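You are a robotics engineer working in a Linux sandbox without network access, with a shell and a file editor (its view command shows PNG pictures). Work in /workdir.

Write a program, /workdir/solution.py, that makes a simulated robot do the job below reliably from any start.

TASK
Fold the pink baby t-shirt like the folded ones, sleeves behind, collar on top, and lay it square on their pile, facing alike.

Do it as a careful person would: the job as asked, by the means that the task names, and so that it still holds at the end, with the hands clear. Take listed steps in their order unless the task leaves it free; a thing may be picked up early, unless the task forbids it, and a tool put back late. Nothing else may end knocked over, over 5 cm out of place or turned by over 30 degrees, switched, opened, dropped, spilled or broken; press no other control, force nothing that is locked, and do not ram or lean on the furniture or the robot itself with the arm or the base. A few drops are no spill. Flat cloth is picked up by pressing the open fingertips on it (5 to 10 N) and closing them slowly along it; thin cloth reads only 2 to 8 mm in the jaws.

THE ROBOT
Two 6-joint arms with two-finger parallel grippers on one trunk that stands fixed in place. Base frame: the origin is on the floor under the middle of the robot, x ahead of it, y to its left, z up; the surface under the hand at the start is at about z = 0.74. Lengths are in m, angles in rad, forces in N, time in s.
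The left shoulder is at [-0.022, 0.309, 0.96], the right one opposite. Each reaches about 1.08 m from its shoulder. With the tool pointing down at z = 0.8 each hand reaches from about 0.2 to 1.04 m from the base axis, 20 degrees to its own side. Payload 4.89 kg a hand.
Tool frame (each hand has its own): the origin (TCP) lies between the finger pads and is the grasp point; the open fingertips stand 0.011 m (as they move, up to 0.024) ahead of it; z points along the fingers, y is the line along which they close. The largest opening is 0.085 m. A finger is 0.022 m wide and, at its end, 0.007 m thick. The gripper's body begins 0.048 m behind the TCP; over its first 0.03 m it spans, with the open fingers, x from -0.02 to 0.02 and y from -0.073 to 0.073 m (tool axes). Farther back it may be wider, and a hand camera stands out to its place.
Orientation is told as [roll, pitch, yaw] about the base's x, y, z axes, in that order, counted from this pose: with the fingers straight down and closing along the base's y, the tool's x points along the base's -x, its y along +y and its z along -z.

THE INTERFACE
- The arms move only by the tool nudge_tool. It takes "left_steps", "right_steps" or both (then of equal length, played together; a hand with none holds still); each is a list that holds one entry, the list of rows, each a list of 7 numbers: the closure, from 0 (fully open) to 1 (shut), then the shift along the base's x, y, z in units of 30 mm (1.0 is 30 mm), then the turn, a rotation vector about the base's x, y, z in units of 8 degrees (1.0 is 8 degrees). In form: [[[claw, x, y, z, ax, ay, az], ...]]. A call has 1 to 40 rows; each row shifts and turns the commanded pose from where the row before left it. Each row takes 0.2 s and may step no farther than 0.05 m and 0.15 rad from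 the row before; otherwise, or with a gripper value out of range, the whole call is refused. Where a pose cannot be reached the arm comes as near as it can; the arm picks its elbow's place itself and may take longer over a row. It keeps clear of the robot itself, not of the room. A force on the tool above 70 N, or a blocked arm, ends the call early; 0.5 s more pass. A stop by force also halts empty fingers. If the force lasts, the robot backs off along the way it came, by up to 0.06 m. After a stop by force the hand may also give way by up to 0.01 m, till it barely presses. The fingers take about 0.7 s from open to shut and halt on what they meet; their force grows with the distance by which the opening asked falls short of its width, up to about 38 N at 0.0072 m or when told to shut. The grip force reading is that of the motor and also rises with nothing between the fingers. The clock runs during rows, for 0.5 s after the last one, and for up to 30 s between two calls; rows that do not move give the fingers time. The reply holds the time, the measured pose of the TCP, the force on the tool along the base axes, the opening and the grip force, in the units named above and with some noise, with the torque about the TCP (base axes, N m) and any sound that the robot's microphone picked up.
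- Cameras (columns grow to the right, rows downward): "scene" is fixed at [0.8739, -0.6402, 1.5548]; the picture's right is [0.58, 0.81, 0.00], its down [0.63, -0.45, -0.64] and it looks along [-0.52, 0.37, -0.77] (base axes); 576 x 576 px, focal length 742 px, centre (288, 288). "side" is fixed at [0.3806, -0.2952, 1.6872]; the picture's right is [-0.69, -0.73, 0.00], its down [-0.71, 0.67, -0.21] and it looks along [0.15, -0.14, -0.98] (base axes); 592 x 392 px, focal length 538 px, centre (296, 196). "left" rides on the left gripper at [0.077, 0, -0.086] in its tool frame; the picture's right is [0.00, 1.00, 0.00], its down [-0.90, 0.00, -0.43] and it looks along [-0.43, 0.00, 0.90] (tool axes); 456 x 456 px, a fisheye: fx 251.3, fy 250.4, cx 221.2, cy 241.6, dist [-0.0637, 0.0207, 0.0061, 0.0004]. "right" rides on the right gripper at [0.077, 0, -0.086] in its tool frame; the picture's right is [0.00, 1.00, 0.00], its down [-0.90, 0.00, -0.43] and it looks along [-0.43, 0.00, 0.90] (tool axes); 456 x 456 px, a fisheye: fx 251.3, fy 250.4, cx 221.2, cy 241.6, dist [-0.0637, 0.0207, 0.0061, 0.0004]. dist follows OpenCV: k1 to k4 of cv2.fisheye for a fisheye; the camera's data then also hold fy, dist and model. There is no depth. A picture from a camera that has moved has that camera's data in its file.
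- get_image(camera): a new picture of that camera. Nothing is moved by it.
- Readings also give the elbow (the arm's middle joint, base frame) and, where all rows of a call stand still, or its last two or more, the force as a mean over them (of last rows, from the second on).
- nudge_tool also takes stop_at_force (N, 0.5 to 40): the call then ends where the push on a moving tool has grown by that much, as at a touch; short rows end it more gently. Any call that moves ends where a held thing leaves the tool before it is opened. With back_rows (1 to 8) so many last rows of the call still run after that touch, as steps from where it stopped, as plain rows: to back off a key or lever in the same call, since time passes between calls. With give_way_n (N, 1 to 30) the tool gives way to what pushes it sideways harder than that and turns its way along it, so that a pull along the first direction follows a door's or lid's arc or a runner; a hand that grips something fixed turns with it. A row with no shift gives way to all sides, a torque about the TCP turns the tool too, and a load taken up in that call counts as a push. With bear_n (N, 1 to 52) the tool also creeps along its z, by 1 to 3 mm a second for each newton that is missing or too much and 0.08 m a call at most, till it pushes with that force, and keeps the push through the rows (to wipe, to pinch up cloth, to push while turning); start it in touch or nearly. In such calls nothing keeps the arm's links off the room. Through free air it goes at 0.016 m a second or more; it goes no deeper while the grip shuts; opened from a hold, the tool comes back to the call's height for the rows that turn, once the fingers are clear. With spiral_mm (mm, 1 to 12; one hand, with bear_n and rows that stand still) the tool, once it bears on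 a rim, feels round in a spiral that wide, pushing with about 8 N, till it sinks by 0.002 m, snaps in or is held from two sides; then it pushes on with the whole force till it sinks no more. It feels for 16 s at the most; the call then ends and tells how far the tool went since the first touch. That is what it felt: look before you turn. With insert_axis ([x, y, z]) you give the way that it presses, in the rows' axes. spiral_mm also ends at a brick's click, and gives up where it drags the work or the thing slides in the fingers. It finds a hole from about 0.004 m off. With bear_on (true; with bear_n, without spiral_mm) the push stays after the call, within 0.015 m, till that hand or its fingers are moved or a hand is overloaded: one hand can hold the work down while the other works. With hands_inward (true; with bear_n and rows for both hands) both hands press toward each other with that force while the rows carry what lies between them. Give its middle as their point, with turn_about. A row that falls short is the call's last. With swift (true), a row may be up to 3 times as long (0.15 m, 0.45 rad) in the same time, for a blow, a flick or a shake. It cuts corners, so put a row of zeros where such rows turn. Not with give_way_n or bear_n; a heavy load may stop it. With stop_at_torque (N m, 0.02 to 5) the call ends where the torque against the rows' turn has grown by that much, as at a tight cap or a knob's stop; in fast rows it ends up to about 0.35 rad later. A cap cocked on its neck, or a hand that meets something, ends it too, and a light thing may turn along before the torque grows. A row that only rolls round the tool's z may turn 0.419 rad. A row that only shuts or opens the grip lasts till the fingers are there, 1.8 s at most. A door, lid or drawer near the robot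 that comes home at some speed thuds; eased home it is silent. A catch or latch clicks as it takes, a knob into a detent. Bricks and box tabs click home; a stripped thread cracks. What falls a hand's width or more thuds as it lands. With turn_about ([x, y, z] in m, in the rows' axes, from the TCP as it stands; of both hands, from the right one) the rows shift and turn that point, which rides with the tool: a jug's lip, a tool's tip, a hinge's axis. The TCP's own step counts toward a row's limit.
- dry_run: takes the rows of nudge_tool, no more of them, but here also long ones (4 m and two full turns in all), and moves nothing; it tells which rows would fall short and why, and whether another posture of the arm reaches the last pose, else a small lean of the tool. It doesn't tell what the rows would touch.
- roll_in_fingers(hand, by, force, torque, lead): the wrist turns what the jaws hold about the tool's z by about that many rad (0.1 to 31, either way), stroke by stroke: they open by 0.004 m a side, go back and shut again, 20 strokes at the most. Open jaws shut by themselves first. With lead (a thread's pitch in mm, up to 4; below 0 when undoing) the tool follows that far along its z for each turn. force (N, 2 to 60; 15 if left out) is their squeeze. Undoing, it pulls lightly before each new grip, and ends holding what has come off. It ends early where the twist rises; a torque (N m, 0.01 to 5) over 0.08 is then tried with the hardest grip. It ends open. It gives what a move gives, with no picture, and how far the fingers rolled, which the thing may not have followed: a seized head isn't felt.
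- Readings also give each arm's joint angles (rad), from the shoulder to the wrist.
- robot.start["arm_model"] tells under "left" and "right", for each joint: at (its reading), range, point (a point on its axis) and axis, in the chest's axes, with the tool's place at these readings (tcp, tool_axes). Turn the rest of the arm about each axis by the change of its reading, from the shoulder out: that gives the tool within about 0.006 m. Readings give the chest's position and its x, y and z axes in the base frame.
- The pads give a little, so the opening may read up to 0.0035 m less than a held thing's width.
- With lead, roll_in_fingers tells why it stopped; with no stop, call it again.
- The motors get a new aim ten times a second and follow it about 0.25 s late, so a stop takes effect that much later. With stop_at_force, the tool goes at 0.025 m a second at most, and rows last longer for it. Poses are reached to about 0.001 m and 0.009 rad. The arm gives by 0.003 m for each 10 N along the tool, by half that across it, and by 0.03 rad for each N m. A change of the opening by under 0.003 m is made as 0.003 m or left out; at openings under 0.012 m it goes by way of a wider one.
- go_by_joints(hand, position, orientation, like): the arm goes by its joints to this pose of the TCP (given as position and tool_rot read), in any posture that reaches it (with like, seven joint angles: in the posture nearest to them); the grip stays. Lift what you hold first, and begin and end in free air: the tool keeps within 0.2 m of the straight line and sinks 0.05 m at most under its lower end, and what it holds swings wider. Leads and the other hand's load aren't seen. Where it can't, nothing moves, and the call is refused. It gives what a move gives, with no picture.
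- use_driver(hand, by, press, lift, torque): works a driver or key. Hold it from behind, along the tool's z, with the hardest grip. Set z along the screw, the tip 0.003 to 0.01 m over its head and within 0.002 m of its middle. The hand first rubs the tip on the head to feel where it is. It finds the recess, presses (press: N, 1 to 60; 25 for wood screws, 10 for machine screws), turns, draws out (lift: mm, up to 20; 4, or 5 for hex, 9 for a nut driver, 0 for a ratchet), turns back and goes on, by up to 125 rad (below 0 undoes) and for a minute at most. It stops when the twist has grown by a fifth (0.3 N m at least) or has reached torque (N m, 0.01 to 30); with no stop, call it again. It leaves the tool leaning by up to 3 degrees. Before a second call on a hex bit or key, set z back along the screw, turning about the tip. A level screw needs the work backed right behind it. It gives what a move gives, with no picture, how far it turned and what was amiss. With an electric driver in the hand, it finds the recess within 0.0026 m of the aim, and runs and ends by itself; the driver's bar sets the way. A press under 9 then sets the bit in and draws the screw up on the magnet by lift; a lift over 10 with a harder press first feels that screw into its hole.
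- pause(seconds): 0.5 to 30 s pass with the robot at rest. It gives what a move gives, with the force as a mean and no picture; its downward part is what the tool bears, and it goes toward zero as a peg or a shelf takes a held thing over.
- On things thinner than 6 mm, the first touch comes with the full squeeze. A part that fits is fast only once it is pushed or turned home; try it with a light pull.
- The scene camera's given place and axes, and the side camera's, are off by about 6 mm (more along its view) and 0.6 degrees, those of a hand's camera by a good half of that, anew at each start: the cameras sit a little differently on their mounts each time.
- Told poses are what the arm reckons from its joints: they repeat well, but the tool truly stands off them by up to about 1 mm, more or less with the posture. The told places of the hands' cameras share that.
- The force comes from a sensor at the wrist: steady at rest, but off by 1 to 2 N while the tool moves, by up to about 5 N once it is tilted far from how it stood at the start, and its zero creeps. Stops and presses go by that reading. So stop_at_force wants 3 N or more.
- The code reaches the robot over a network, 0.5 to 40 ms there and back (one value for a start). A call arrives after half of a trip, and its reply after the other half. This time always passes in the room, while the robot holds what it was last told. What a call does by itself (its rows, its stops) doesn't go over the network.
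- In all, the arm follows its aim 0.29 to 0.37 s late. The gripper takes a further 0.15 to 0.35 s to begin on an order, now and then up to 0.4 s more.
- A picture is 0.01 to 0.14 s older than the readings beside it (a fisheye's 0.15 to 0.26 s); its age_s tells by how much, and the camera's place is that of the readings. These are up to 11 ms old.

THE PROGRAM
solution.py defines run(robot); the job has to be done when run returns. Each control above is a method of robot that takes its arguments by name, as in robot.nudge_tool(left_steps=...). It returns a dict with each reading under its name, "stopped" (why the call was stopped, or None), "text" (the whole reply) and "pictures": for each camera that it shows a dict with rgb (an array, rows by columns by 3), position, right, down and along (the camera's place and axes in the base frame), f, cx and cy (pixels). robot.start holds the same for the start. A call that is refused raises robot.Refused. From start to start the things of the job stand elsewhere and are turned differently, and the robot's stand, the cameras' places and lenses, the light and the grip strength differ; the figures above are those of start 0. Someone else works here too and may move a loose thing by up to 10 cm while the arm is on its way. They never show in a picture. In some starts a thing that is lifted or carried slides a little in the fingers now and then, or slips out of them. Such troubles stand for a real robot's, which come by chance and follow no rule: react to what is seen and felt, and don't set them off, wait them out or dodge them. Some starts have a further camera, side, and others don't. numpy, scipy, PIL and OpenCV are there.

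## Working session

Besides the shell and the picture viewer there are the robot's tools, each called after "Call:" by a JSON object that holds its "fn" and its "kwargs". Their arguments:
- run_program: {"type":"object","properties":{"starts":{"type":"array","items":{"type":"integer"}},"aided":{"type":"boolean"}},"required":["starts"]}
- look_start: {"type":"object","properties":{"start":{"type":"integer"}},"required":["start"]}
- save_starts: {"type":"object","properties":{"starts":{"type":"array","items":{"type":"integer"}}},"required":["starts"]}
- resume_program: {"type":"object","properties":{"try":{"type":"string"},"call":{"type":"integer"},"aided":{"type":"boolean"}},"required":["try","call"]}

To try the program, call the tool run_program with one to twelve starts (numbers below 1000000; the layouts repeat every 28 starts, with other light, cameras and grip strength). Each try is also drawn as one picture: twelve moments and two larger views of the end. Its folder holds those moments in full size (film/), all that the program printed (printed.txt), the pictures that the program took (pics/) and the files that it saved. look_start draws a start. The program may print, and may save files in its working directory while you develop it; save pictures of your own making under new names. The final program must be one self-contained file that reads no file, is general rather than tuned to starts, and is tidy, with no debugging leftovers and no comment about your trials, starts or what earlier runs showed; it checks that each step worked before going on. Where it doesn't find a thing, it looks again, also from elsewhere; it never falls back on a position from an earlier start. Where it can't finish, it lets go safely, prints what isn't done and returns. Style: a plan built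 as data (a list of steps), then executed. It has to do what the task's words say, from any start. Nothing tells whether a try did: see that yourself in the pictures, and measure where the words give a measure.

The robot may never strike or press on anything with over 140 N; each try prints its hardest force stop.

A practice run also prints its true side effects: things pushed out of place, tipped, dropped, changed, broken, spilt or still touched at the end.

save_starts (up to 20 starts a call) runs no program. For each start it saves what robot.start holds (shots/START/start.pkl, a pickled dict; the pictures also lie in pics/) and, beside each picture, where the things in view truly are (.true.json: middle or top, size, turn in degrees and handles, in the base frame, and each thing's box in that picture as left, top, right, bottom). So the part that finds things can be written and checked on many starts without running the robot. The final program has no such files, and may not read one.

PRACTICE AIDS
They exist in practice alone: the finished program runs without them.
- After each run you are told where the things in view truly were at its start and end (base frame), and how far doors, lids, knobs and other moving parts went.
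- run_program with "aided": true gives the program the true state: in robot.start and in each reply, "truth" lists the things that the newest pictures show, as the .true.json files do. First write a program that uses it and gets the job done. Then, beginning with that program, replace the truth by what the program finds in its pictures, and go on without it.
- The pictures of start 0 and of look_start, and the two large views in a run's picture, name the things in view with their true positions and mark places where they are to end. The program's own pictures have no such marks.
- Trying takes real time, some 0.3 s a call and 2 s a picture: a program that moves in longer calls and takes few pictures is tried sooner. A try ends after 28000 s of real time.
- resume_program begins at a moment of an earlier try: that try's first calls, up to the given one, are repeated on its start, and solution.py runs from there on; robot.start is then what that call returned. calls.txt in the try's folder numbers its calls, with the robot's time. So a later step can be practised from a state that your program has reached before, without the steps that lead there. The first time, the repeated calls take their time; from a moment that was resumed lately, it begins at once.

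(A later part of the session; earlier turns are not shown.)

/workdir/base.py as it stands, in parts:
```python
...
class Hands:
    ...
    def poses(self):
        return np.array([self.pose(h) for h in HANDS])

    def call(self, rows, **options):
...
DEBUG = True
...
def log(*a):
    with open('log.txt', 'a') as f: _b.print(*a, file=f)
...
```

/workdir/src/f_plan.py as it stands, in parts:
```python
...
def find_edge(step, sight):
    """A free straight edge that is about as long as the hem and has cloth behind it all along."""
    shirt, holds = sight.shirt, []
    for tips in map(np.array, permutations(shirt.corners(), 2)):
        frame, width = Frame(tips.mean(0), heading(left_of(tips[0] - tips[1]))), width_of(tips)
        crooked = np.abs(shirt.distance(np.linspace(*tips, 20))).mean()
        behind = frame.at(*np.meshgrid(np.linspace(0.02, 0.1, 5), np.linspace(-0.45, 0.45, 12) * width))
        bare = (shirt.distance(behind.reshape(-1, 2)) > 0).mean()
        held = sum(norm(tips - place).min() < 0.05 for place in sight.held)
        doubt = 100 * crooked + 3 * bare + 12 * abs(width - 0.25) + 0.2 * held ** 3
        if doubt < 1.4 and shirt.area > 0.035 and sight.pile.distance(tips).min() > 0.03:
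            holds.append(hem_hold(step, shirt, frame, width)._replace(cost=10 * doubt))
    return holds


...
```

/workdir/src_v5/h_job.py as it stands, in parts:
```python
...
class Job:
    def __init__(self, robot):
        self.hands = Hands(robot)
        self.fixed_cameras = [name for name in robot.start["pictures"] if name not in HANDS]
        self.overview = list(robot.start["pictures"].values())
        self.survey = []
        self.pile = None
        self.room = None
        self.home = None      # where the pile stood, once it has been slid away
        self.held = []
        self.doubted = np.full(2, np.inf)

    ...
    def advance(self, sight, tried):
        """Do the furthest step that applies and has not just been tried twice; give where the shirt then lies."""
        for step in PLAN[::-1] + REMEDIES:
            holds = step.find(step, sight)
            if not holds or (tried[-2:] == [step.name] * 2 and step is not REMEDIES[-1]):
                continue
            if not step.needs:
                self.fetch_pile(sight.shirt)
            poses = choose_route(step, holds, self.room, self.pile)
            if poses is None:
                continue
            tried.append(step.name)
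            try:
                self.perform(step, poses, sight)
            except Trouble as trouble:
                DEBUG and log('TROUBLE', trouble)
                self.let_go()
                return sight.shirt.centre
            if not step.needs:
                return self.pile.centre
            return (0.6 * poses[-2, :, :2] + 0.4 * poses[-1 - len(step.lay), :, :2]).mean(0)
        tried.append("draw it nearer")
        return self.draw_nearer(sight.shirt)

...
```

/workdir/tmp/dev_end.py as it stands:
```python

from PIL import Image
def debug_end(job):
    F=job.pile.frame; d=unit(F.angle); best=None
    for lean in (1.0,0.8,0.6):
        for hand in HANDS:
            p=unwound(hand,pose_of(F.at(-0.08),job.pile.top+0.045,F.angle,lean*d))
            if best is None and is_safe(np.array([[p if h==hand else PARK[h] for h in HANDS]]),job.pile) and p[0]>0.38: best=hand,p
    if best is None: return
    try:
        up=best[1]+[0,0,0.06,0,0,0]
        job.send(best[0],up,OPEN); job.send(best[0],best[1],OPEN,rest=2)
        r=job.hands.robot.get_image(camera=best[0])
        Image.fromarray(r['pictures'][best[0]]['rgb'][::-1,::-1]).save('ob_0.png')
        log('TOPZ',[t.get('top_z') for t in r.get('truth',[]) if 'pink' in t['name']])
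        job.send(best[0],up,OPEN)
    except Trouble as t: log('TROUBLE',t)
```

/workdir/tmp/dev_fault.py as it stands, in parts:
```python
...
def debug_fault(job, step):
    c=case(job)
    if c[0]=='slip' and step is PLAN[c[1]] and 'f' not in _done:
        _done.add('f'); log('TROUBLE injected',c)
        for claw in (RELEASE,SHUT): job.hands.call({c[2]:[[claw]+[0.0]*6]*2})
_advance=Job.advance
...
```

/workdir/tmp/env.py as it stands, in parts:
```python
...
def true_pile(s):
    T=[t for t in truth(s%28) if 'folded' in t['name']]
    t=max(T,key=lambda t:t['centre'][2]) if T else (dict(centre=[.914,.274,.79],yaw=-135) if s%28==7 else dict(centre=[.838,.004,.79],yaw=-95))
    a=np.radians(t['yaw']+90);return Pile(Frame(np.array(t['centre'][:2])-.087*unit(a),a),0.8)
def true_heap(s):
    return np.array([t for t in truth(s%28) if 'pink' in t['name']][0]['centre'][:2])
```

View /workdir/tmp/a1.png

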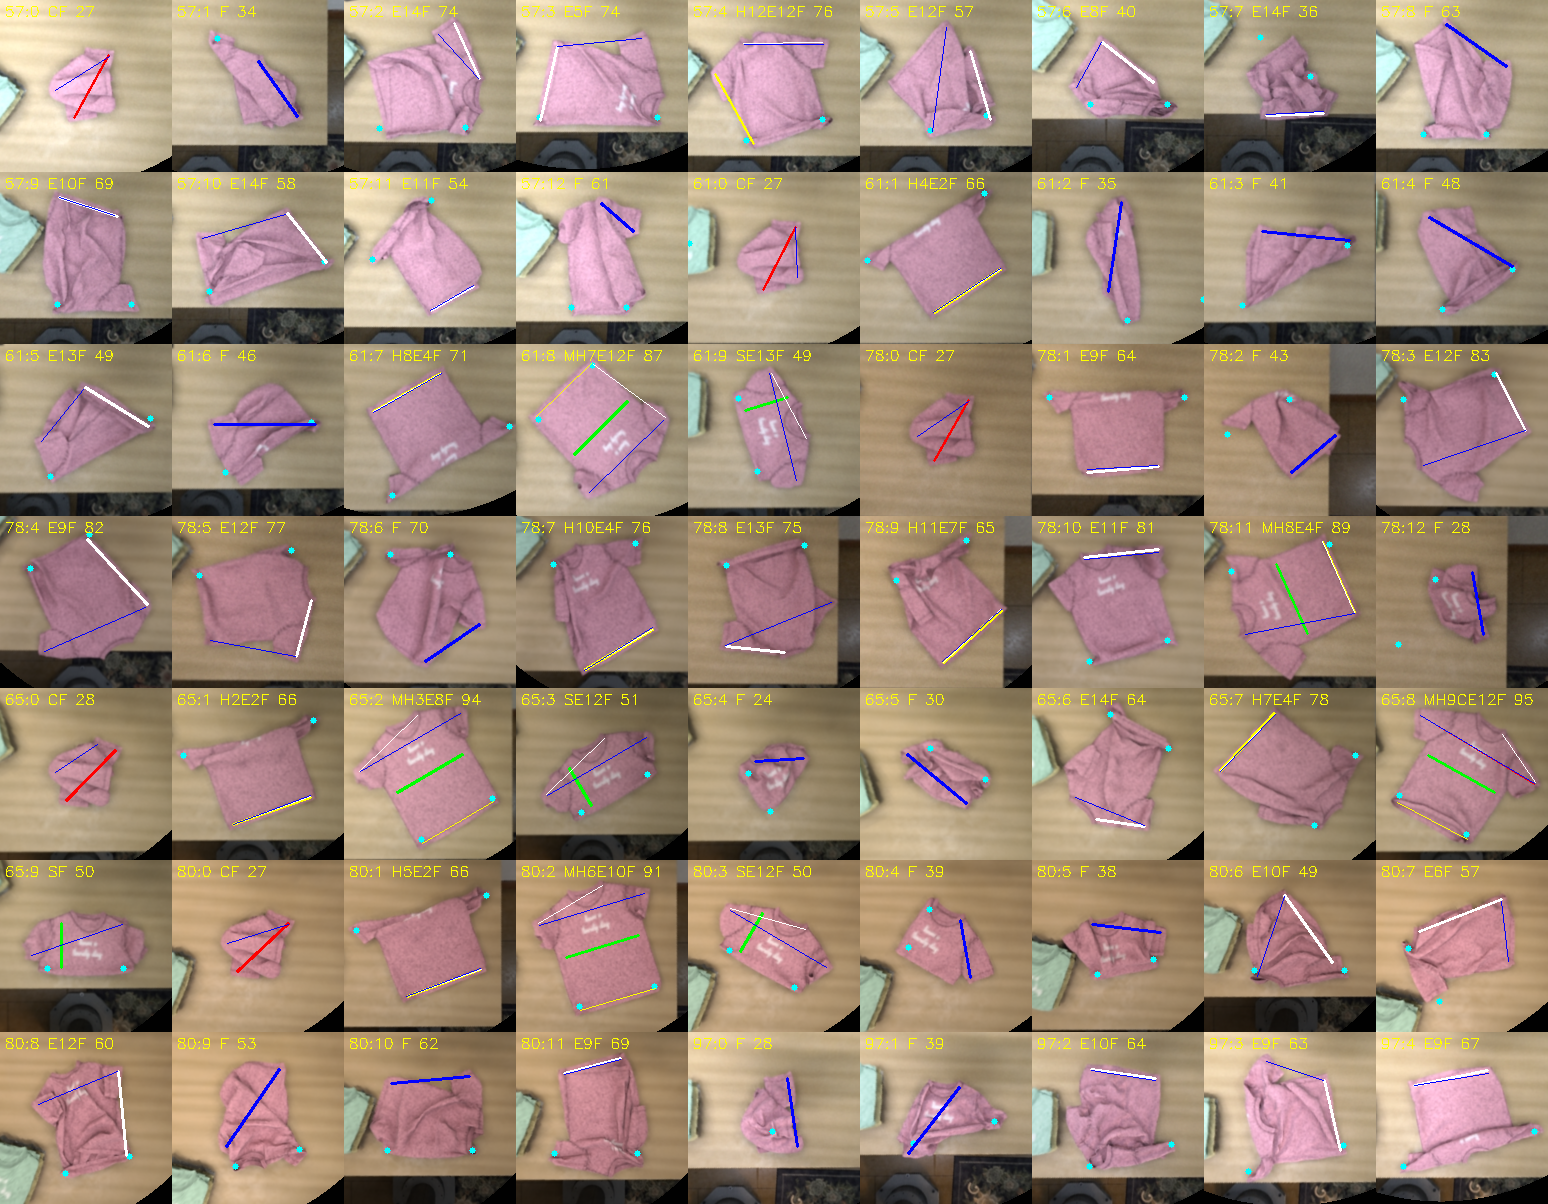

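View /workdir/tmp/a.png

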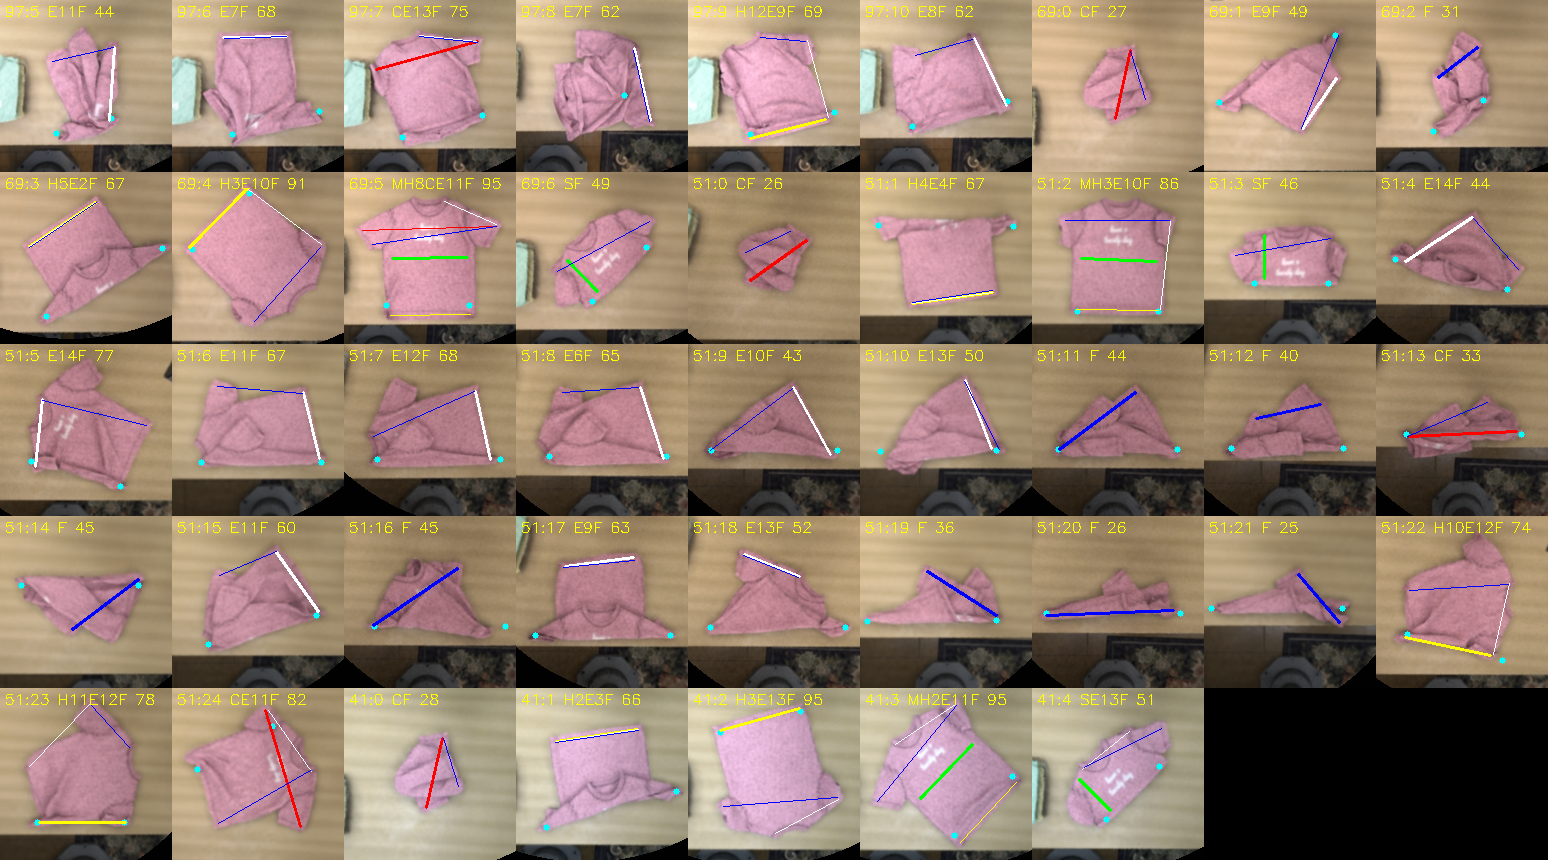

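```bash
cd /workdir; python - <<'E'
p='src/f_plan.py';s=open(p).read()
s=s.replace("if doubt < 1.4 and","if doubt < 1.15 and")
open(p,'w').write(s)
p='src/h_job.py';s=open(p).read()
s=s.replace("        self.held = []\n","        self.held = self.hands.poses()[:, :2]\n")
s=s.replace('''        """Do the furthest step that applies and has not just been tried twice; give where the shirt then lies."""''','''        """Do the furthest step that applies, unless its aim was just missed twice; give where the shirt then lies."""''')
s=s.replace("tried[-2:] == [step.name] * 2","tried[-2:] == [step.then] * 2")
s=s.replace("tried.append(step.name)","tried.append(step.then)")
s=s.replace('tried.append("draw it nearer")','tried.append(0)')
s=s.replace('''        except Trouble as trouble:
            print(f"Not done: {trouble}.")''','''        except Exception as trouble:
            DEBUG and log(__import__('traceback').format_exc())
            print(f"Not done: {trouble}.")''')
open(p,'w').write(s)
E
./mk.sh; cd tmp; python - <<'E'
from env import *
for s in range(28):
    p=true_pile(s);print(s,p.centre,round(np.degrees(p.frame.angle)),true_heap(s))
E
```

```text
0 [ 0.608 -0.139] -2 [ 0.663 -0.352]
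1 [0.751 0.026] -33 [ 0.79  -0.241]
2 [0.714 0.207] -17 [ 0.621 -0.143]
3 [0.769 0.029] -4 [ 0.614 -0.329]
4 [ 0.741 -0.119] -4 [ 0.628 -0.402]
5 [ 0.655 -0.02 ] 3 [ 0.616 -0.252]
6 [0.528 0.073] 9 [ 0.664 -0.265]
7 [0.914 0.274] -45 [ 0.805 -0.015]
8 [0.749 0.04 ] 23 [ 0.687 -0.181]
9 [0.739 0.24 ] 23 [ 0.643 -0.044]
10 [0.724 0.047] 38 [ 0.658 -0.231]
11 [0.854 0.266] 24 [ 0.758 -0.114]
12 [ 0.617 -0.096] -33 [ 0.585 -0.295]
13 [ 0.628 -0.042] 3 [ 0.726 -0.335]
14 [ 0.648 -0.103] -28 [ 0.721 -0.369]
15 [ 0.588 -0.041] -13 [ 0.698 -0.369]
16 [0.773 0.126] 18 [ 0.732 -0.203]
17 [ 0.605 -0.001] -8 [ 0.627 -0.395]
18 [ 0.804 -0.017] 15 [ 0.747 -0.421]
19 [ 0.667 -0.047] -36 [ 0.746 -0.344]
20 [0.845 0.216] -21 [ 0.804 -0.065]
21 [ 0.76  -0.039] 5 [ 0.763 -0.355]
22 [0.872 0.314] -35 [ 0.775 -0.029]
23 [0.815 0.355] -10 [0.759 0.056]
24 [0.488 0.168] -16 [ 0.583 -0.098]
25 [0.838 0.004] -5 [ 0.788 -0.324]
26 [0.733 0.244] -35 [ 0.655 -0.112]
27 [ 0.639 -0.072] 27 [ 0.61  -0.374]
```

```bash
cd /workdir; python - <<'E'
s=open('tmp/dev_fault.py').read()
s=s.replace("job.hands.call({c[2]:[[claw]+[0.0]*6]*2})","job.hands.call({h:[[claw]+[0.0]*6]*2 for h in c[2:]})")
s=s[:s.index('CASES=')]+'''CASES=[([0.751, 0.026], ('slip', 0, 'left')), ([0.741,-0.119], ('slip', 0, 'right')), ([0.655, -0.02], ('slip', 1, 'right')), ([0.724,0.047], ('slip', 1, 'left')),
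([0.872, 0.314], ('slip', 2, 'left')), ([0.528,0.073], ('slip', 2, 'right')), ([0.739, 0.24], ('slip', 3, 'right')), ([0.617,-0.096], ('slip', 3, 'left')),
([0.488, 0.168], ('redo',)), ([0.628, -0.042], ('drag',)), ([0.714,0.207], ('slip', 0, 'left','right')), ([0.815,0.355], ('none',))]
'''
open('tmp/dev_fault.py','w').write(s)
E
cat base.py tmp/dev_end.py tmp/dev_fault.py > solution.py; python -c "import solution"
```

```text
(no output)
```

Call:
{"fn": "run_program", "kwargs": {"starts": [57,4,61,10,78,6,65,12,80,97,2,79], "aided": true}}

```text
start 57: the program ran to its end; ended at 302 s after 118 calls; force stops 0; side effects: none; picture: runs/043_start57/film.png
truly, at the start (base frame, m): pink baby t-shirt middle [0.79, -0.241, 0.76], its own corners (two of the hem, then the upper outer ends) [[0.745, -0.302, 0.741], [0.807, -0.317, 0.744], [0.871, -0.318, 0.741], [0.697, -0.194, 0.743]], the middle of its top edge [0.822, -0.241, 0.741], 28% lying open; folded baby t-shirt middle [0.751, 0.026, 0.79], turned -123.0 degrees; folded baby t-shirt middle [0.747, 0.017, 0.77], turned -122.0 degrees; folded baby t-shirt middle [0.755, 0.021, 0.75], turned -124.0 degrees
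truly, at the end (base frame, m): pink baby t-shirt middle [0.737, 0.024, 0.812], its own corners (two of the hem, then the upper outer ends) [[0.803, -0.008, 0.81], [0.739, -0.081, 0.801], [0.752, -0.009, 0.804], [0.727, 0.006, 0.801]], the middle of its top edge [0.815, 0.003, 0.813], 29% lying open; white shipping carton right bottom flap middle [0.638, 0.52, 0.744], turned to -0.0 degrees (shut 90.0, open 0.0); white shipping carton back bottom flap middle [0.634, 0.55, 0.75], turned to 0.0 degrees (shut 90.0, open 0.0)
truly, parts that move: white shipping carton right bottom flap turns from 90 (shut) to 0 (open) degrees: -0 at the start, -0 to -0 on the way, -0 at the end; white shipping carton back bottom flap turns from 90 (shut) to 0 (open) degrees: 0 at the start, 0 to 0 on the way, 0 at the end; white shipping carton right wall turns from 90 (shut) to 0 (open) degrees: 2 at the start, 2 to 2 on the way, 2 at the end

start 4: the program ran to its end; ended at 436 s after 152 calls; force stops 0; side effects: none; picture: runs/043_start4/film.png
truly, at the start (base frame, m): pink baby t-shirt middle [0.628, -0.402, 0.76], its own corners (two of the hem, then the upper outer ends) [[0.576, -0.457, 0.741], [0.636, -0.479, 0.744], [0.698, -0.489, 0.741], [0.541, -0.344, 0.743]], the middle of its top edge [0.66, -0.406, 0.741], 28% lying open; folded baby t-shirt middle [0.741, -0.119, 0.79], turned -94.0 degrees; folded baby t-shirt middle [0.743, -0.129, 0.77], turned -93.0 degrees; folded baby t-shirt middle [0.748, -0.125, 0.75], turned -95.0 degrees
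truly, at the end (base frame, m): pink baby t-shirt middle [0.574, -0.441, 0.746], its own corners (two of the hem, then the upper outer ends) [[0.674, -0.27, 0.748], [0.748, -0.505, 0.742], [0.568, -0.659, 0.747], [0.47, -0.276, 0.749]], the middle of its top edge [0.595, -0.444, 0.748], 69% lying open; white shipping carton back bottom flap middle [0.534, 0.45, 0.75], turned to 0.0 degrees (shut 90.0, open 0.0); white shipping carton right bottom flap middle [0.538, 0.42, 0.744], turned to -0.0 degrees (shut 90.0, open 0.0); white shipping carton back wall middle [0.62, 0.45, 0.75], turned to 178.0 degrees (shut 90.0, open 0.0); white shipping carton right wall middle [0.62, 0.42, 0.744], turned to 2.0 degrees (shut 90.0, open 0.0); white shipping carton front bottom flap middle [0.534, 0.59, 0.741], turned to 0.0 degrees (shut 90.0, open 0.0); white shipping carton left bottom flap middle [0.538, 0.62, 0.747], turned to 0.0 degrees (shut 90.0, open 0.0); white shipping carton left wall middle [0.62, 0.62, 0.747], turned to 2.0 degrees (shut 90.0, open 0.0); white shipping carton back top flap middle [0.705, 0.45, 0.75], turned to 0.0 degrees (shut 90.0, open 0.0); red tape gun middle [0.639, 0.214, 0.769], turned 10.0 degrees
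truly, parts that move: white shipping carton back bottom flap turns from 90 (shut) to 0 (open) degrees: 0 at the start, 0 to 0 on the way, 0 at the end; white shipping carton right bottom flap turns from 90 (shut) to 0 (open) degrees: -0 at the start, -0 to -0 on the way, -0 at the end; white shipping carton back wall turns from 90 (shut) to 0 (open) degrees: 178 at the start, 178 to 178 on the way, 178 at the end; white shipping carton right wall turns from 90 (shut) to 0 (open) degrees: 2 at the start, 2 to 2 on the way, 2 at the end; white shipping carton front bottom flap turns from 90 (shut) to 0 (open) degrees: 0 at the start, 0 to 0 on the way, 0 at the end; white shipping carton left bottom flap turns from 90 (shut) to 0 (open) degrees: 0 at the start, 0 to 0 on the way, 0 at the end; white shipping carton left wall turns from 90 (shut) to 0 (open) degrees: 2 at the start, 2 to 2 on the way, 2 at the end; white shipping carton back top flap turns from 90 (shut) to 0 (open) degrees: 0 at the start, 0 to 0 on the way, 0 at the end
Not done: the shirt does not lie on the pile.

start 61: the program ran to its end; ended at 480 s after 170 calls; force stops 0; side effects: none; picture: runs/043_start61/film.png
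truly, at the start (base frame, m): pink baby t-shirt middle [0.616, -0.253, 0.76], its own corners (two of the hem, then the upper outer ends) [[0.573, -0.314, 0.741], [0.635, -0.328, 0.744], [0.699, -0.328, 0.741], [0.522, -0.208, 0.743]], the middle of its top edge [0.648, -0.252, 0.741], 28% lying open; folded baby t-shirt middle [0.655, -0.021, 0.79], turned -87.0 degrees; folded baby t-shirt middle [0.659, -0.026, 0.77], turned -86.0 degrees; folded baby t-shirt middle [0.664, -0.021, 0.75], turned -89.0 degrees
truly, at the end (base frame, m): pink baby t-shirt middle [0.547, -0.35, 0.746], its own corners (two of the hem, then the upper outer ends) [[0.718, -0.417, 0.742], [0.579, -0.547, 0.746], [0.569, -0.298, 0.755], [0.623, -0.202, 0.741]], the middle of its top edge [0.416, -0.234, 0.743], 69% lying open; white shipping carton back bottom flap middle [0.485, 0.5, 0.75], turned to 0.0 degrees (shut 90.0, open 0.0); white shipping carton right bottom flap middle [0.488, 0.47, 0.744], turned to -0.0 degrees (shut 90.0, open 0.0); white shipping carton right wall middle [0.57, 0.47, 0.744], turned to 2.0 degrees (shut 90.0, open 0.0); white shipping carton back wall middle [0.57, 0.5, 0.75], turned to 178.0 degrees (shut 90.0, open 0.0); red tape gun middle [0.589, 0.264, 0.769], turned 10.0 degrees; white shipping carton back top flap middle [0.655, 0.5, 0.75], turned to 0.0 degrees (shut 90.0, open 0.0); white shipping carton left wall middle [0.57, 0.67, 0.747], turned to 2.0 degrees (shut 90.0, open 0.0)
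truly, parts that move: white shipping carton back bottom flap turns from 90 (shut) to 0 (open) degrees: 0 at the start, 0 to 0 on the way, 0 at the end; white shipping carton right bottom flap turns from 90 (shut) to 0 (open) degrees: -0 at the start, -0 to -0 on the way, -0 at the end; white shipping carton right wall turns from 90 (shut) to 0 (open) degrees: 2 at the start, 2 to 2 on the way, 2 at the end; white shipping carton back wall turns from 90 (shut) to 0 (open) degrees: 178 at the start, 178 to 178 on the way, 178 at the end; white shipping carton front bottom flap turns from 90 (shut) to 0 (open) degrees: 0 at the start, 0 to 0 on the way, 0 at the end; white shipping carton back top flap turns from 90 (shut) to 0 (open) degrees: 0 at the start, 0 to 0 on the way, 0 at the end; white shipping carton left bottom flap turns from 90 (shut) to 0 (open) degrees: 0 at the start, 0 to 0 on the way, 0 at the end; white shipping carton left wall turns from 90 (shut) to 0 (open) degrees: 2 at the start, 2 to 2 on the way, 2 at the end
Not done: the shirt does not lie on the pile.

start 10: the program ran to its end; ended at 280 s after 105 calls; force stops 0; side effects: none; picture: runs/043_start10/film.png
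truly, at the start (base frame, m): pink baby t-shirt middle [0.658, -0.231, 0.76], its own corners (two of the hem, then the upper outer ends) [[0.603, -0.283, 0.741], [0.662, -0.308, 0.744], [0.724, -0.321, 0.741], [0.574, -0.169, 0.743]], the middle of its top edge [0.69, -0.237, 0.741], 27% lying open; folded baby t-shirt middle [0.724, 0.047, 0.79], turned -52.0 degrees; folded baby t-shirt middle [0.729, 0.04, 0.77], turned -51.0 degrees; folded baby t-shirt middle [0.729, 0.048, 0.75], turned -53.0 degrees; red tape gun middle [0.689, 0.314, 0.769], turned 10.0 degrees
truly, at the end (base frame, m): pink baby t-shirt middle [0.728, 0.04, 0.815], its own corners (two of the hem, then the upper outer ends) [[0.78, 0.106, 0.802], [0.784, 0.066, 0.801], [0.713, 0.067, 0.801], [0.764, 0.029, 0.816]], the middle of its top edge [0.794, 0.081, 0.812], 27% lying open; white shipping carton right bottom flap middle [0.588, 0.52, 0.744], turned to -0.0 degrees (shut 90.0, open 0.0); white shipping carton back bottom flap middle [0.584, 0.55, 0.75], turned to 0.0 degrees (shut 90.0, open 0.0); white shipping carton right wall middle [0.67, 0.52, 0.744], turned to 2.0 degrees (shut 90.0, open 0.0); white shipping carton back wall middle [0.67, 0.55, 0.75], turned to 178.0 degrees (shut 90.0, open 0.0); red tape gun middle [0.689, 0.314, 0.769], turned 10.0 degrees
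truly, parts that move: white shipping carton right bottom flap turns from 90 (shut) to 0 (open) degrees: -0 at the start, -0 to -0 on the way, -0 at the end; white shipping carton back bottom flap turns from 90 (shut) to 0 (open) degrees: 0 at the start, 0 to 0 on the way, 0 at the end; white shipping carton right wall turns from 90 (shut) to 0 (open) degrees: 2 at the start, 2 to 2 on the way, 2 at the end; white shipping carton back wall turns from 90 (shut) to 0 (open) degrees: 178 at the start, 178 to 178 on the way, 178 at the end

start 78: the program ran to its end; ended at 453 s after 161 calls; force stops 0; side effects: none; picture: runs/043_start78/film.png
truly, at the start (base frame, m): pink baby t-shirt middle [0.775, -0.029, 0.76], its own corners (two of the hem, then the upper outer ends) [[0.73, -0.089, 0.741], [0.792, -0.104, 0.744], [0.855, -0.106, 0.741], [0.682, 0.019, 0.743]], the middle of its top edge [0.807, -0.028, 0.741], 28% lying open; folded baby t-shirt middle [0.872, 0.314, 0.79], turned -125.0 degrees; folded baby t-shirt middle [0.868, 0.307, 0.77], turned -124.0 degrees
truly, at the end (base frame, m): pink baby t-shirt middle [0.882, 0.31, 0.812], its own corners (two of the hem, then the upper outer ends) [[0.944, 0.273, 0.804], [0.917, 0.232, 0.802], [0.908, 0.315, 0.813], [0.878, 0.296, 0.808]], the middle of its top edge [0.949, 0.258, 0.813], 30% lying open

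start 6: the program ran to its end; ended at 294 s after 114 calls; force stops 0; side effects: none; picture: runs/043_start6/film.png
truly, at the start (base frame, m): pink baby t-shirt middle [0.664, -0.265, 0.76], its own corners (two of the hem, then the upper outer ends) [[0.606, -0.314, 0.741], [0.663, -0.343, 0.744], [0.724, -0.359, 0.741], [0.584, -0.198, 0.743]], the middle of its top edge [0.695, -0.273, 0.741], 28% lying open; folded baby t-shirt middle [0.528, 0.073, 0.79], turned -81.0 degrees; folded baby t-shirt middle [0.533, 0.071, 0.77], turned -80.0 degrees; folded baby t-shirt middle [0.537, 0.078, 0.75], turned -83.0 degrees
truly, at the end (base frame, m): pink baby t-shirt middle [0.521, 0.066, 0.812], its own corners (two of the hem, then the upper outer ends) [[0.586, 0.09, 0.801], [0.595, 0.052, 0.802], [0.524, 0.089, 0.801], [0.529, 0.04, 0.811]], the middle of its top edge [0.609, 0.088, 0.805], 30% lying open; red tape gun middle [0.589, 0.364, 0.769], turned 10.0 degrees; white shipping carton right bottom flap middle [0.488, 0.57, 0.744], turned to -0.0 degrees (shut 90.0, open 0.0); white shipping carton back bottom flap middle [0.484, 0.6, 0.75], turned to 0.0 degrees (shut 90.0, open 0.0); white shipping carton right wall middle [0.57, 0.57, 0.744], turned to 2.0 degrees (shut 90.0, open 0.0); white shipping carton back wall middle [0.57, 0.6, 0.75], turned to 178.0 degrees (shut 90.0, open 0.0); white shipping carton right top flap middle [0.652, 0.57, 0.744], turned to -0.0 degrees (shut 90.0, open 0.0); white shipping carton back top flap middle [0.655, 0.6, 0.75], turned to 0.0 degrees (shut 90.0, open 0.0)
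truly, parts that move: white shipping carton right bottom flap turns from 90 (shut) to 0 (open) degrees: -0 at the start, -0 to -0 on the way, -0 at the end; white shipping carton back bottom flap turns from 90 (shut) to 0 (open) degrees: 0 at the start, 0 to 0 on the way, 0 at the end; white shipping carton right wall turns from 90 (shut) to 0 (open) degrees: 2 at the start, 2 to 2 on the way, 2 at the end; white shipping carton back wall turns from 90 (shut) to 0 (open) degrees: 178 at the start, 178 to 178 on the way, 178 at the end; white shipping carton right top flap turns from 90 (shut) to 0 (open) degrees: -0 at the start, -0 to -0 on the way, -0 at the end; white shipping carton back top flap turns from 90 (shut) to 0 (open) degrees: 0 at the start, 0 to 0 on the way, 0 at the end

start 65: the program ran to its end; ended at 436 s after 157 calls; force stops 0; side effects: none; picture: runs/043_start65/film.png
truly, at the start (base frame, m): pink baby t-shirt middle [0.643, -0.044, 0.76], its own corners (two of the hem, then the upper outer ends) [[0.583, -0.09, 0.741], [0.638, -0.121, 0.744], [0.699, -0.141, 0.741], [0.566, 0.027, 0.743]], the middle of its top edge [0.674, -0.053, 0.741], 28% lying open; folded baby t-shirt middle [0.739, 0.24, 0.79], turned -67.0 degrees; folded baby t-shirt middle [0.743, 0.237, 0.77], turned -66.0 degrees; folded baby t-shirt middle [0.746, 0.246, 0.75], turned -68.0 degrees; red tape gun middle [0.639, 0.514, 0.769], turned 10.0 degrees
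truly, at the end (base frame, m): pink baby t-shirt middle [0.655, -0.02, 0.748], its own corners (two of the hem, then the upper outer ends) [[0.546, 0.081, 0.742], [0.782, 0.009, 0.741], [0.796, -0.076, 0.741], [0.49, 0.024, 0.741]], the middle of its top edge [0.682, 0.061, 0.746], 50% lying open; red tape gun middle [0.639, 0.514, 0.769], turned 10.0 degrees
Not done: the shirt does not lie on the pile.

start 12: the program ran to its end; ended at 395 s after 157 calls; force stops 0; side effects: none; picture: runs/043_start12/film.png
truly, at the start (base frame, m): pink baby t-shirt middle [0.585, -0.295, 0.76], its own corners (two of the hem, then the upper outer ends) [[0.515, -0.324, 0.741], [0.56, -0.368, 0.744], [0.613, -0.403, 0.741], [0.53, -0.207, 0.743]], the middle of its top edge [0.612, -0.312, 0.741], 28% lying open; folded baby t-shirt middle [0.617, -0.096, 0.79], turned -123.0 degrees; folded baby t-shirt middle [0.613, -0.104, 0.77], turned -122.0 degrees; folded baby t-shirt middle [0.621, -0.1, 0.75], turned -125.0 degrees
truly, at the end (base frame, m): pink baby t-shirt middle [0.625, -0.34, 0.748], its own corners (two of the hem, then the upper outer ends) [[0.826, -0.325, 0.742], [0.663, -0.215, 0.75], [0.535, -0.256, 0.741], [0.716, -0.434, 0.743]], the middle of its top edge [0.518, -0.444, 0.742], 66% lying open; white shipping carton back bottom flap middle [0.535, 0.5, 0.75], turned to 0.0 degrees (shut 90.0, open 0.0); white shipping carton right bottom flap middle [0.538, 0.47, 0.744], turned to -0.0 degrees (shut 90.0, open 0.0); white shipping carton right wall middle [0.62, 0.47, 0.744], turned to 2.0 degrees (shut 90.0, open 0.0); white shipping carton back wall middle [0.62, 0.5, 0.75], turned to 178.0 degrees (shut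 90.0, open 0.0); red tape gun middle [0.639, 0.264, 0.769], turned 10.0 degrees; white shipping carton back top flap middle [0.705, 0.5, 0.75], turned to 0.0 degrees (shut 90.0, open 0.0)
truly, parts that move: white shipping carton back bottom flap turns from 90 (shut) to 0 (open) degrees: 0 at the start, 0 to 0 on the way, 0 at the end; white shipping carton right bottom flap turns from 90 (shut) to 0 (open) degrees: -0 at the start, -0 to -0 on the way, -0 at the end; white shipping carton right wall turns from 90 (shut) to 0 (open) degrees: 2 at the start, 2 to 2 on the way, 2 at the end; white shipping carton back wall turns from 90 (shut) to 0 (open) degrees: 178 at the start, 178 to 178 on the way, 178 at the end; white shipping carton front bottom flap turns from 90 (shut) to 0 (open) degrees: 0 at the start, 0 to 0 on the way, 0 at the end; white shipping carton left bottom flap turns from 90 (shut) to 0 (open) degrees: 0 at the start, 0 to 0 on the way, 0 at the end; white shipping carton back top flap turns from 90 (shut) to 0 (open) degrees: 0 at the start, 0 to 0 on the way, 0 at the end; white shipping carton right top flap turns from 90 (shut) to 0 (open) degrees: -0 at the start, -0 to -0 on the way, -0 at the end
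Not done: the shirt does not lie on the pile.

start 80: the program ran to its end; ended at 467 s after 159 calls; force stops 0; side effects: none; picture: runs/043_start80/film.png
truly, at the start (base frame, m): pink baby t-shirt middle [0.583, -0.098, 0.76], its own corners (two of the hem, then the upper outer ends) [[0.522, -0.141, 0.741], [0.576, -0.175, 0.744], [0.636, -0.196, 0.741], [0.509, -0.024, 0.743]], the middle of its top edge [0.614, -0.107, 0.741], 28% lying open; folded baby t-shirt middle [0.488, 0.168, 0.79], turned -106.0 degrees; folded baby t-shirt middle [0.487, 0.152, 0.77], turned -105.0 degrees; folded baby t-shirt middle [0.494, 0.156, 0.75], turned -107.0 degrees; red tape gun middle [0.539, 0.514, 0.769], turned 10.0 degrees
truly, at the end (base frame, m): pink baby t-shirt middle [0.624, -0.169, 0.746], its own corners (two of the hem, then the upper outer ends) [[0.667, 0.038, 0.753], [0.823, -0.122, 0.748], [0.701, -0.315, 0.742], [0.443, -0.089, 0.743]], the middle of its top edge [0.521, -0.285, 0.742], 90% lying open; red tape gun middle [0.539, 0.514, 0.769], turned 10.0 degrees; folded baby t-shirt middle [0.488, 0.168, 0.79], turned -105.0 degrees; folded baby t-shirt middle [0.487, 0.152, 0.77], turned -105.0 degrees; folded baby t-shirt middle [0.493, 0.156, 0.75], turned -107.0 degrees
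truly, parts that move: white shipping carton right bottom flap turns from 90 (shut) to 0 (open) degrees: -0 at the start, -0 to -0 on the way, -0 at the end
Not done: the shirt does not lie on the pile.

start 97: the program ran to its end; ended at 355 s after 139 calls; force stops 0; side effects: none; picture: runs/043_start97/film.png
truly, at the start (base frame, m): pink baby t-shirt middle [0.726, -0.335, 0.76], its own corners (two of the hem, then the upper outer ends) [[0.7, -0.406, 0.741], [0.764, -0.403, 0.744], [0.825, -0.387, 0.741], [0.624, -0.316, 0.743]], the middle of its top edge [0.757, -0.326, 0.741], 28% lying open; folded baby t-shirt middle [0.628, -0.042, 0.79], turned -87.0 degrees; folded baby t-shirt middle [0.632, -0.047, 0.77], turned -86.0 degrees; folded baby t-shirt middle [0.637, -0.042, 0.75], turned -88.0 degrees; red tape gun middle [0.689, 0.214, 0.769], turned 10.0 degrees
truly, at the end (base frame, m): pink baby t-shirt middle [0.614, -0.041, 0.812], its own corners (two of the hem, then the upper outer ends) [[0.671, -0.023, 0.802], [0.688, -0.059, 0.801], [0.624, -0.027, 0.814], [0.639, -0.075, 0.802]], the middle of its top edge [0.707, -0.044, 0.807], 30% lying open; white shipping carton back bottom flap middle [0.584, 0.45, 0.75], turned to 0.0 degrees (shut 90.0, open 0.0); white shipping carton right bottom flap middle [0.588, 0.42, 0.744], turned to -0.0 degrees (shut 90.0, open 0.0); white shipping carton front bottom flap middle [0.584, 0.59, 0.741], turned to 0.0 degrees (shut 90.0, open 0.0); white shipping carton back wall middle [0.67, 0.45, 0.75], turned to 178.0 degrees (shut 90.0, open 0.0); white shipping carton right wall middle [0.67, 0.42, 0.744], turned to 2.0 degrees (shut 90.0, open 0.0); white shipping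 carton left bottom flap middle [0.588, 0.62, 0.747], turned to 0.0 degrees (shut 90.0, open 0.0)
truly, parts that move: white shipping carton back bottom flap turns from 90 (shut) to 0 (open) degrees: 0 at the start, 0 to 0 on the way, 0 at the end; white shipping carton right bottom flap turns from 90 (shut) to 0 (open) degrees: -0 at the start, -0 to -0 on the way, -0 at the end; white shipping carton front bottom flap turns from 90 (shut) to 0 (open) degrees: 0 at the start, 0 to 0 on the way, 0 at the end; white shipping carton back wall turns from 90 (shut) to 0 (open) degrees: 178 at the start, 178 to 178 on the way, 178 at the end; white shipping carton right wall turns from 90 (shut) to 0 (open) degrees: 2 at the start, 2 to 2 on the way, 2 at the end; white shipping carton left bottom flap turns from 90 (shut) to 0 (open) degrees: 0 at the start, 0 to 0 on the way, 0 at the end

start 2: the program ran to its end; ended at 386 s after 140 calls; force stops 0; side effects: none; picture: runs/043_start2/film.png
truly, at the start (base frame, m): pink baby t-shirt middle [0.621, -0.143, 0.76], its own corners (two of the hem, then the upper outer ends) [[0.583, -0.208, 0.741], [0.647, -0.216, 0.744], [0.71, -0.21, 0.741], [0.523, -0.106, 0.743]], the middle of its top edge [0.653, -0.139, 0.741], 28% lying open; folded baby t-shirt middle [0.714, 0.207, 0.79], turned -107.0 degrees; folded baby t-shirt middle [0.713, 0.19, 0.77], turned -105.0 degrees; folded baby t-shirt middle [0.719, 0.195, 0.75], turned -108.0 degrees
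truly, at the end (base frame, m): pink baby t-shirt middle [0.712, 0.213, 0.809], its own corners (two of the hem, then the upper outer ends) [[0.789, 0.217, 0.802], [0.781, 0.164, 0.807], [0.734, 0.242, 0.809], [0.729, 0.202, 0.801]], the middle of its top edge [0.79, 0.179, 0.807], 32% lying open; red tape gun middle [0.589, 0.464, 0.769], turned 10.0 degrees; white shipping carton right bottom flap middle [0.488, 0.67, 0.744], turned to -0.0 degrees (shut 90.0, open 0.0); white shipping carton back bottom flap middle [0.485, 0.7, 0.75], turned to 0.0 degrees (shut 90.0, open 0.0); white shipping carton right wall middle [0.57, 0.67, 0.744], turned to 2.0 degrees (shut 90.0, open 0.0)
truly, parts that move: white shipping carton right bottom flap turns from 90 (shut) to 0 (open) degrees: -0 at the start, -0 to -0 on the way, -0 at the end; white shipping carton back bottom flap turns from 90 (shut) to 0 (open) degrees: 0 at the start, 0 to 0 on the way, 0 at the end; white shipping carton right wall turns from 90 (shut) to 0 (open) degrees: 2 at the start, 2 to 2 on the way, 2 at the end; white shipping carton right top flap turns from 90 (shut) to 0 (open) degrees: -0 at the start, -0 to -0 on the way, -0 at the end

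start 79: the program ran to its end; ended at 206 s after 79 calls; force stops 0; side effects: none; picture: runs/043_start79/film.png
truly, at the start (base frame, m): pink baby t-shirt middle [0.759, 0.057, 0.76], its own corners (two of the hem, then the upper outer ends) [[0.693, 0.02, 0.741], [0.743, -0.019, 0.744], [0.8, -0.047, 0.741], [0.693, 0.138, 0.743]], the middle of its top edge [0.788, 0.044, 0.741], 28% lying open; folded baby t-shirt middle [0.815, 0.355, 0.79], turned -100.0 degrees; folded baby t-shirt middle [0.815, 0.341, 0.77], turned -99.0 degrees; folded baby t-shirt middle [0.822, 0.344, 0.75], turned -102.0 degrees
truly, at the end (base frame, m): pink baby t-shirt middle [0.825, 0.346, 0.812], its own corners (two of the hem, then the upper outer ends) [[0.899, 0.353, 0.802], [0.873, 0.298, 0.807], [0.852, 0.373, 0.811], [0.848, 0.318, 0.801]], the middle of its top edge [0.91, 0.321, 0.802], 30% lying open
truly, parts that move: white shipping carton right top flap turns from 90 (shut) to 0 (open) degrees: -0 at the start, -0 to -0 on the way, -0 at the end; white shipping carton right wall turns from 90 (shut) to 0 (open) degrees: 2 at the start, 2 to 2 on the way, 2 at the end; white shipping carton back top flap turns from 90 (shut) to 0 (open) degrees: 0 at the start, 0 to 0 on the way, 0 at the end; white shipping carton back wall turns from 90 (shut) to 0 (open) degrees: 178 at the start, 178 to 178 on the way, 178 at the end; white shipping carton right bottom flap turns from 90 (shut) to 0 (open) degrees: -0 at the start, -0 to -0 on the way, -0 at the end
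```

```bash
cd /workdir; for d in runs/043_*; do echo $d $(grep -E "^ROUTE|^TROUBLE" $d/log.txt | sed -E 's/ROUTE (spread it by the cuffs).*/C/; s/ROUTE lay it flat.*/H/; s/ROUTE fold the lower.*/M/; s/ROUTE fold the sl.*/S/; s/ROUTE take.*/O/; s/ROUTE lay it out.*/E/; s/ROUTE shake.*/F/; s/TROUBLE injected.*/!/; s/TROUBLE (.*)/[\1]/'); grep -E "^PACKET|^TOPZ|PILE back" $d/log.txt; done; cd tmp; python mkst.py 043_start57 043_start4 043_start61 043_start10
```

```text
runs/043_start10 C H ! [a hand holds no cloth] F H H M S
PACKET [0.173 0.157] [[-0.003, 0.006], [0.002, -0.008]] fill 0.906 green 0.0000 [ 0.068 -0.008]
TOPZ [0.837]
runs/043_start12 C H M S ! [a hand holds no cloth] F S O F
PACKET [0.207 0.156] [[0.032, -0.001], [0.0, -0.003]] fill 0.865 green 0.0000 [0.066 0.006]
runs/043_start2 C ! [a hand holds no cloth] F [a hand holds no cloth] F F E C H H M S
PACKET [0.175 0.175] [[-0.002, -0.002], [0.002, 0.016]] fill 0.952 green 0.0000 [0.066 0.001]
TOPZ [0.826]
runs/043_start4 C ! [a hand holds no cloth] F [a hand holds no cloth] F [the shirt has been moved] F E F C F F E H F
runs/043_start57 C ! [a hand holds no cloth] F F F H M S
PACKET [0.17  0.176] [[0.004, 0.02], [-0.01, -0.004]] fill 0.877 green 0.0000 [0.057 0.006]
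TOPZ [0.831]
runs/043_start6 C H M ! [a hand holds no cloth] F H H M S
PACKET [0.181 0.169] [[0.003, 0.012], [0.003, -0.003]] fill 0.890 green 0.0000 [ 0.068 -0.003]
runs/043_start61 C H ! [a hand holds no cloth] F F E F E F F F F [the cloth slipped out of a hand] F
runs/043_start65 C H M S ! [a hand holds no cloth] C [the cloth slipped out of a hand] F H H F H H M
runs/043_start78 C H M ! [a hand holds no cloth] F H H F H H M S
PACKET [0.175 0.169] [[-0.009, 0.006], [0.01, 0.003]] fill 0.914 green 0.0002 [0.082 0.002]
TOPZ [0.832]
PILE back [ 0.00919015 -0.00542856]
runs/043_start79 C H M S
PACKET [0.178 0.165] [[-0.008, 0.004], [0.011, 0.0]] fill 0.912 green 0.0000 [ 0.079 -0.002]
TOPZ [0.834]
PILE back [ 0.013057   -0.00654431]
runs/043_start80 C H M S O F E F F F E E
PACKET [0.183 0.162] [[0.002, -0.003], [0.006, 0.004]] fill 0.915 green 0.0000 [0.072 0.006]
runs/043_start97 F F E E F F H M S
PACKET [0.187 0.164] [[0.009, 0.001], [0.003, 0.003]] fill 0.889 green 0.0000 [0.064 0.006]
TOPZ [0.83]
```

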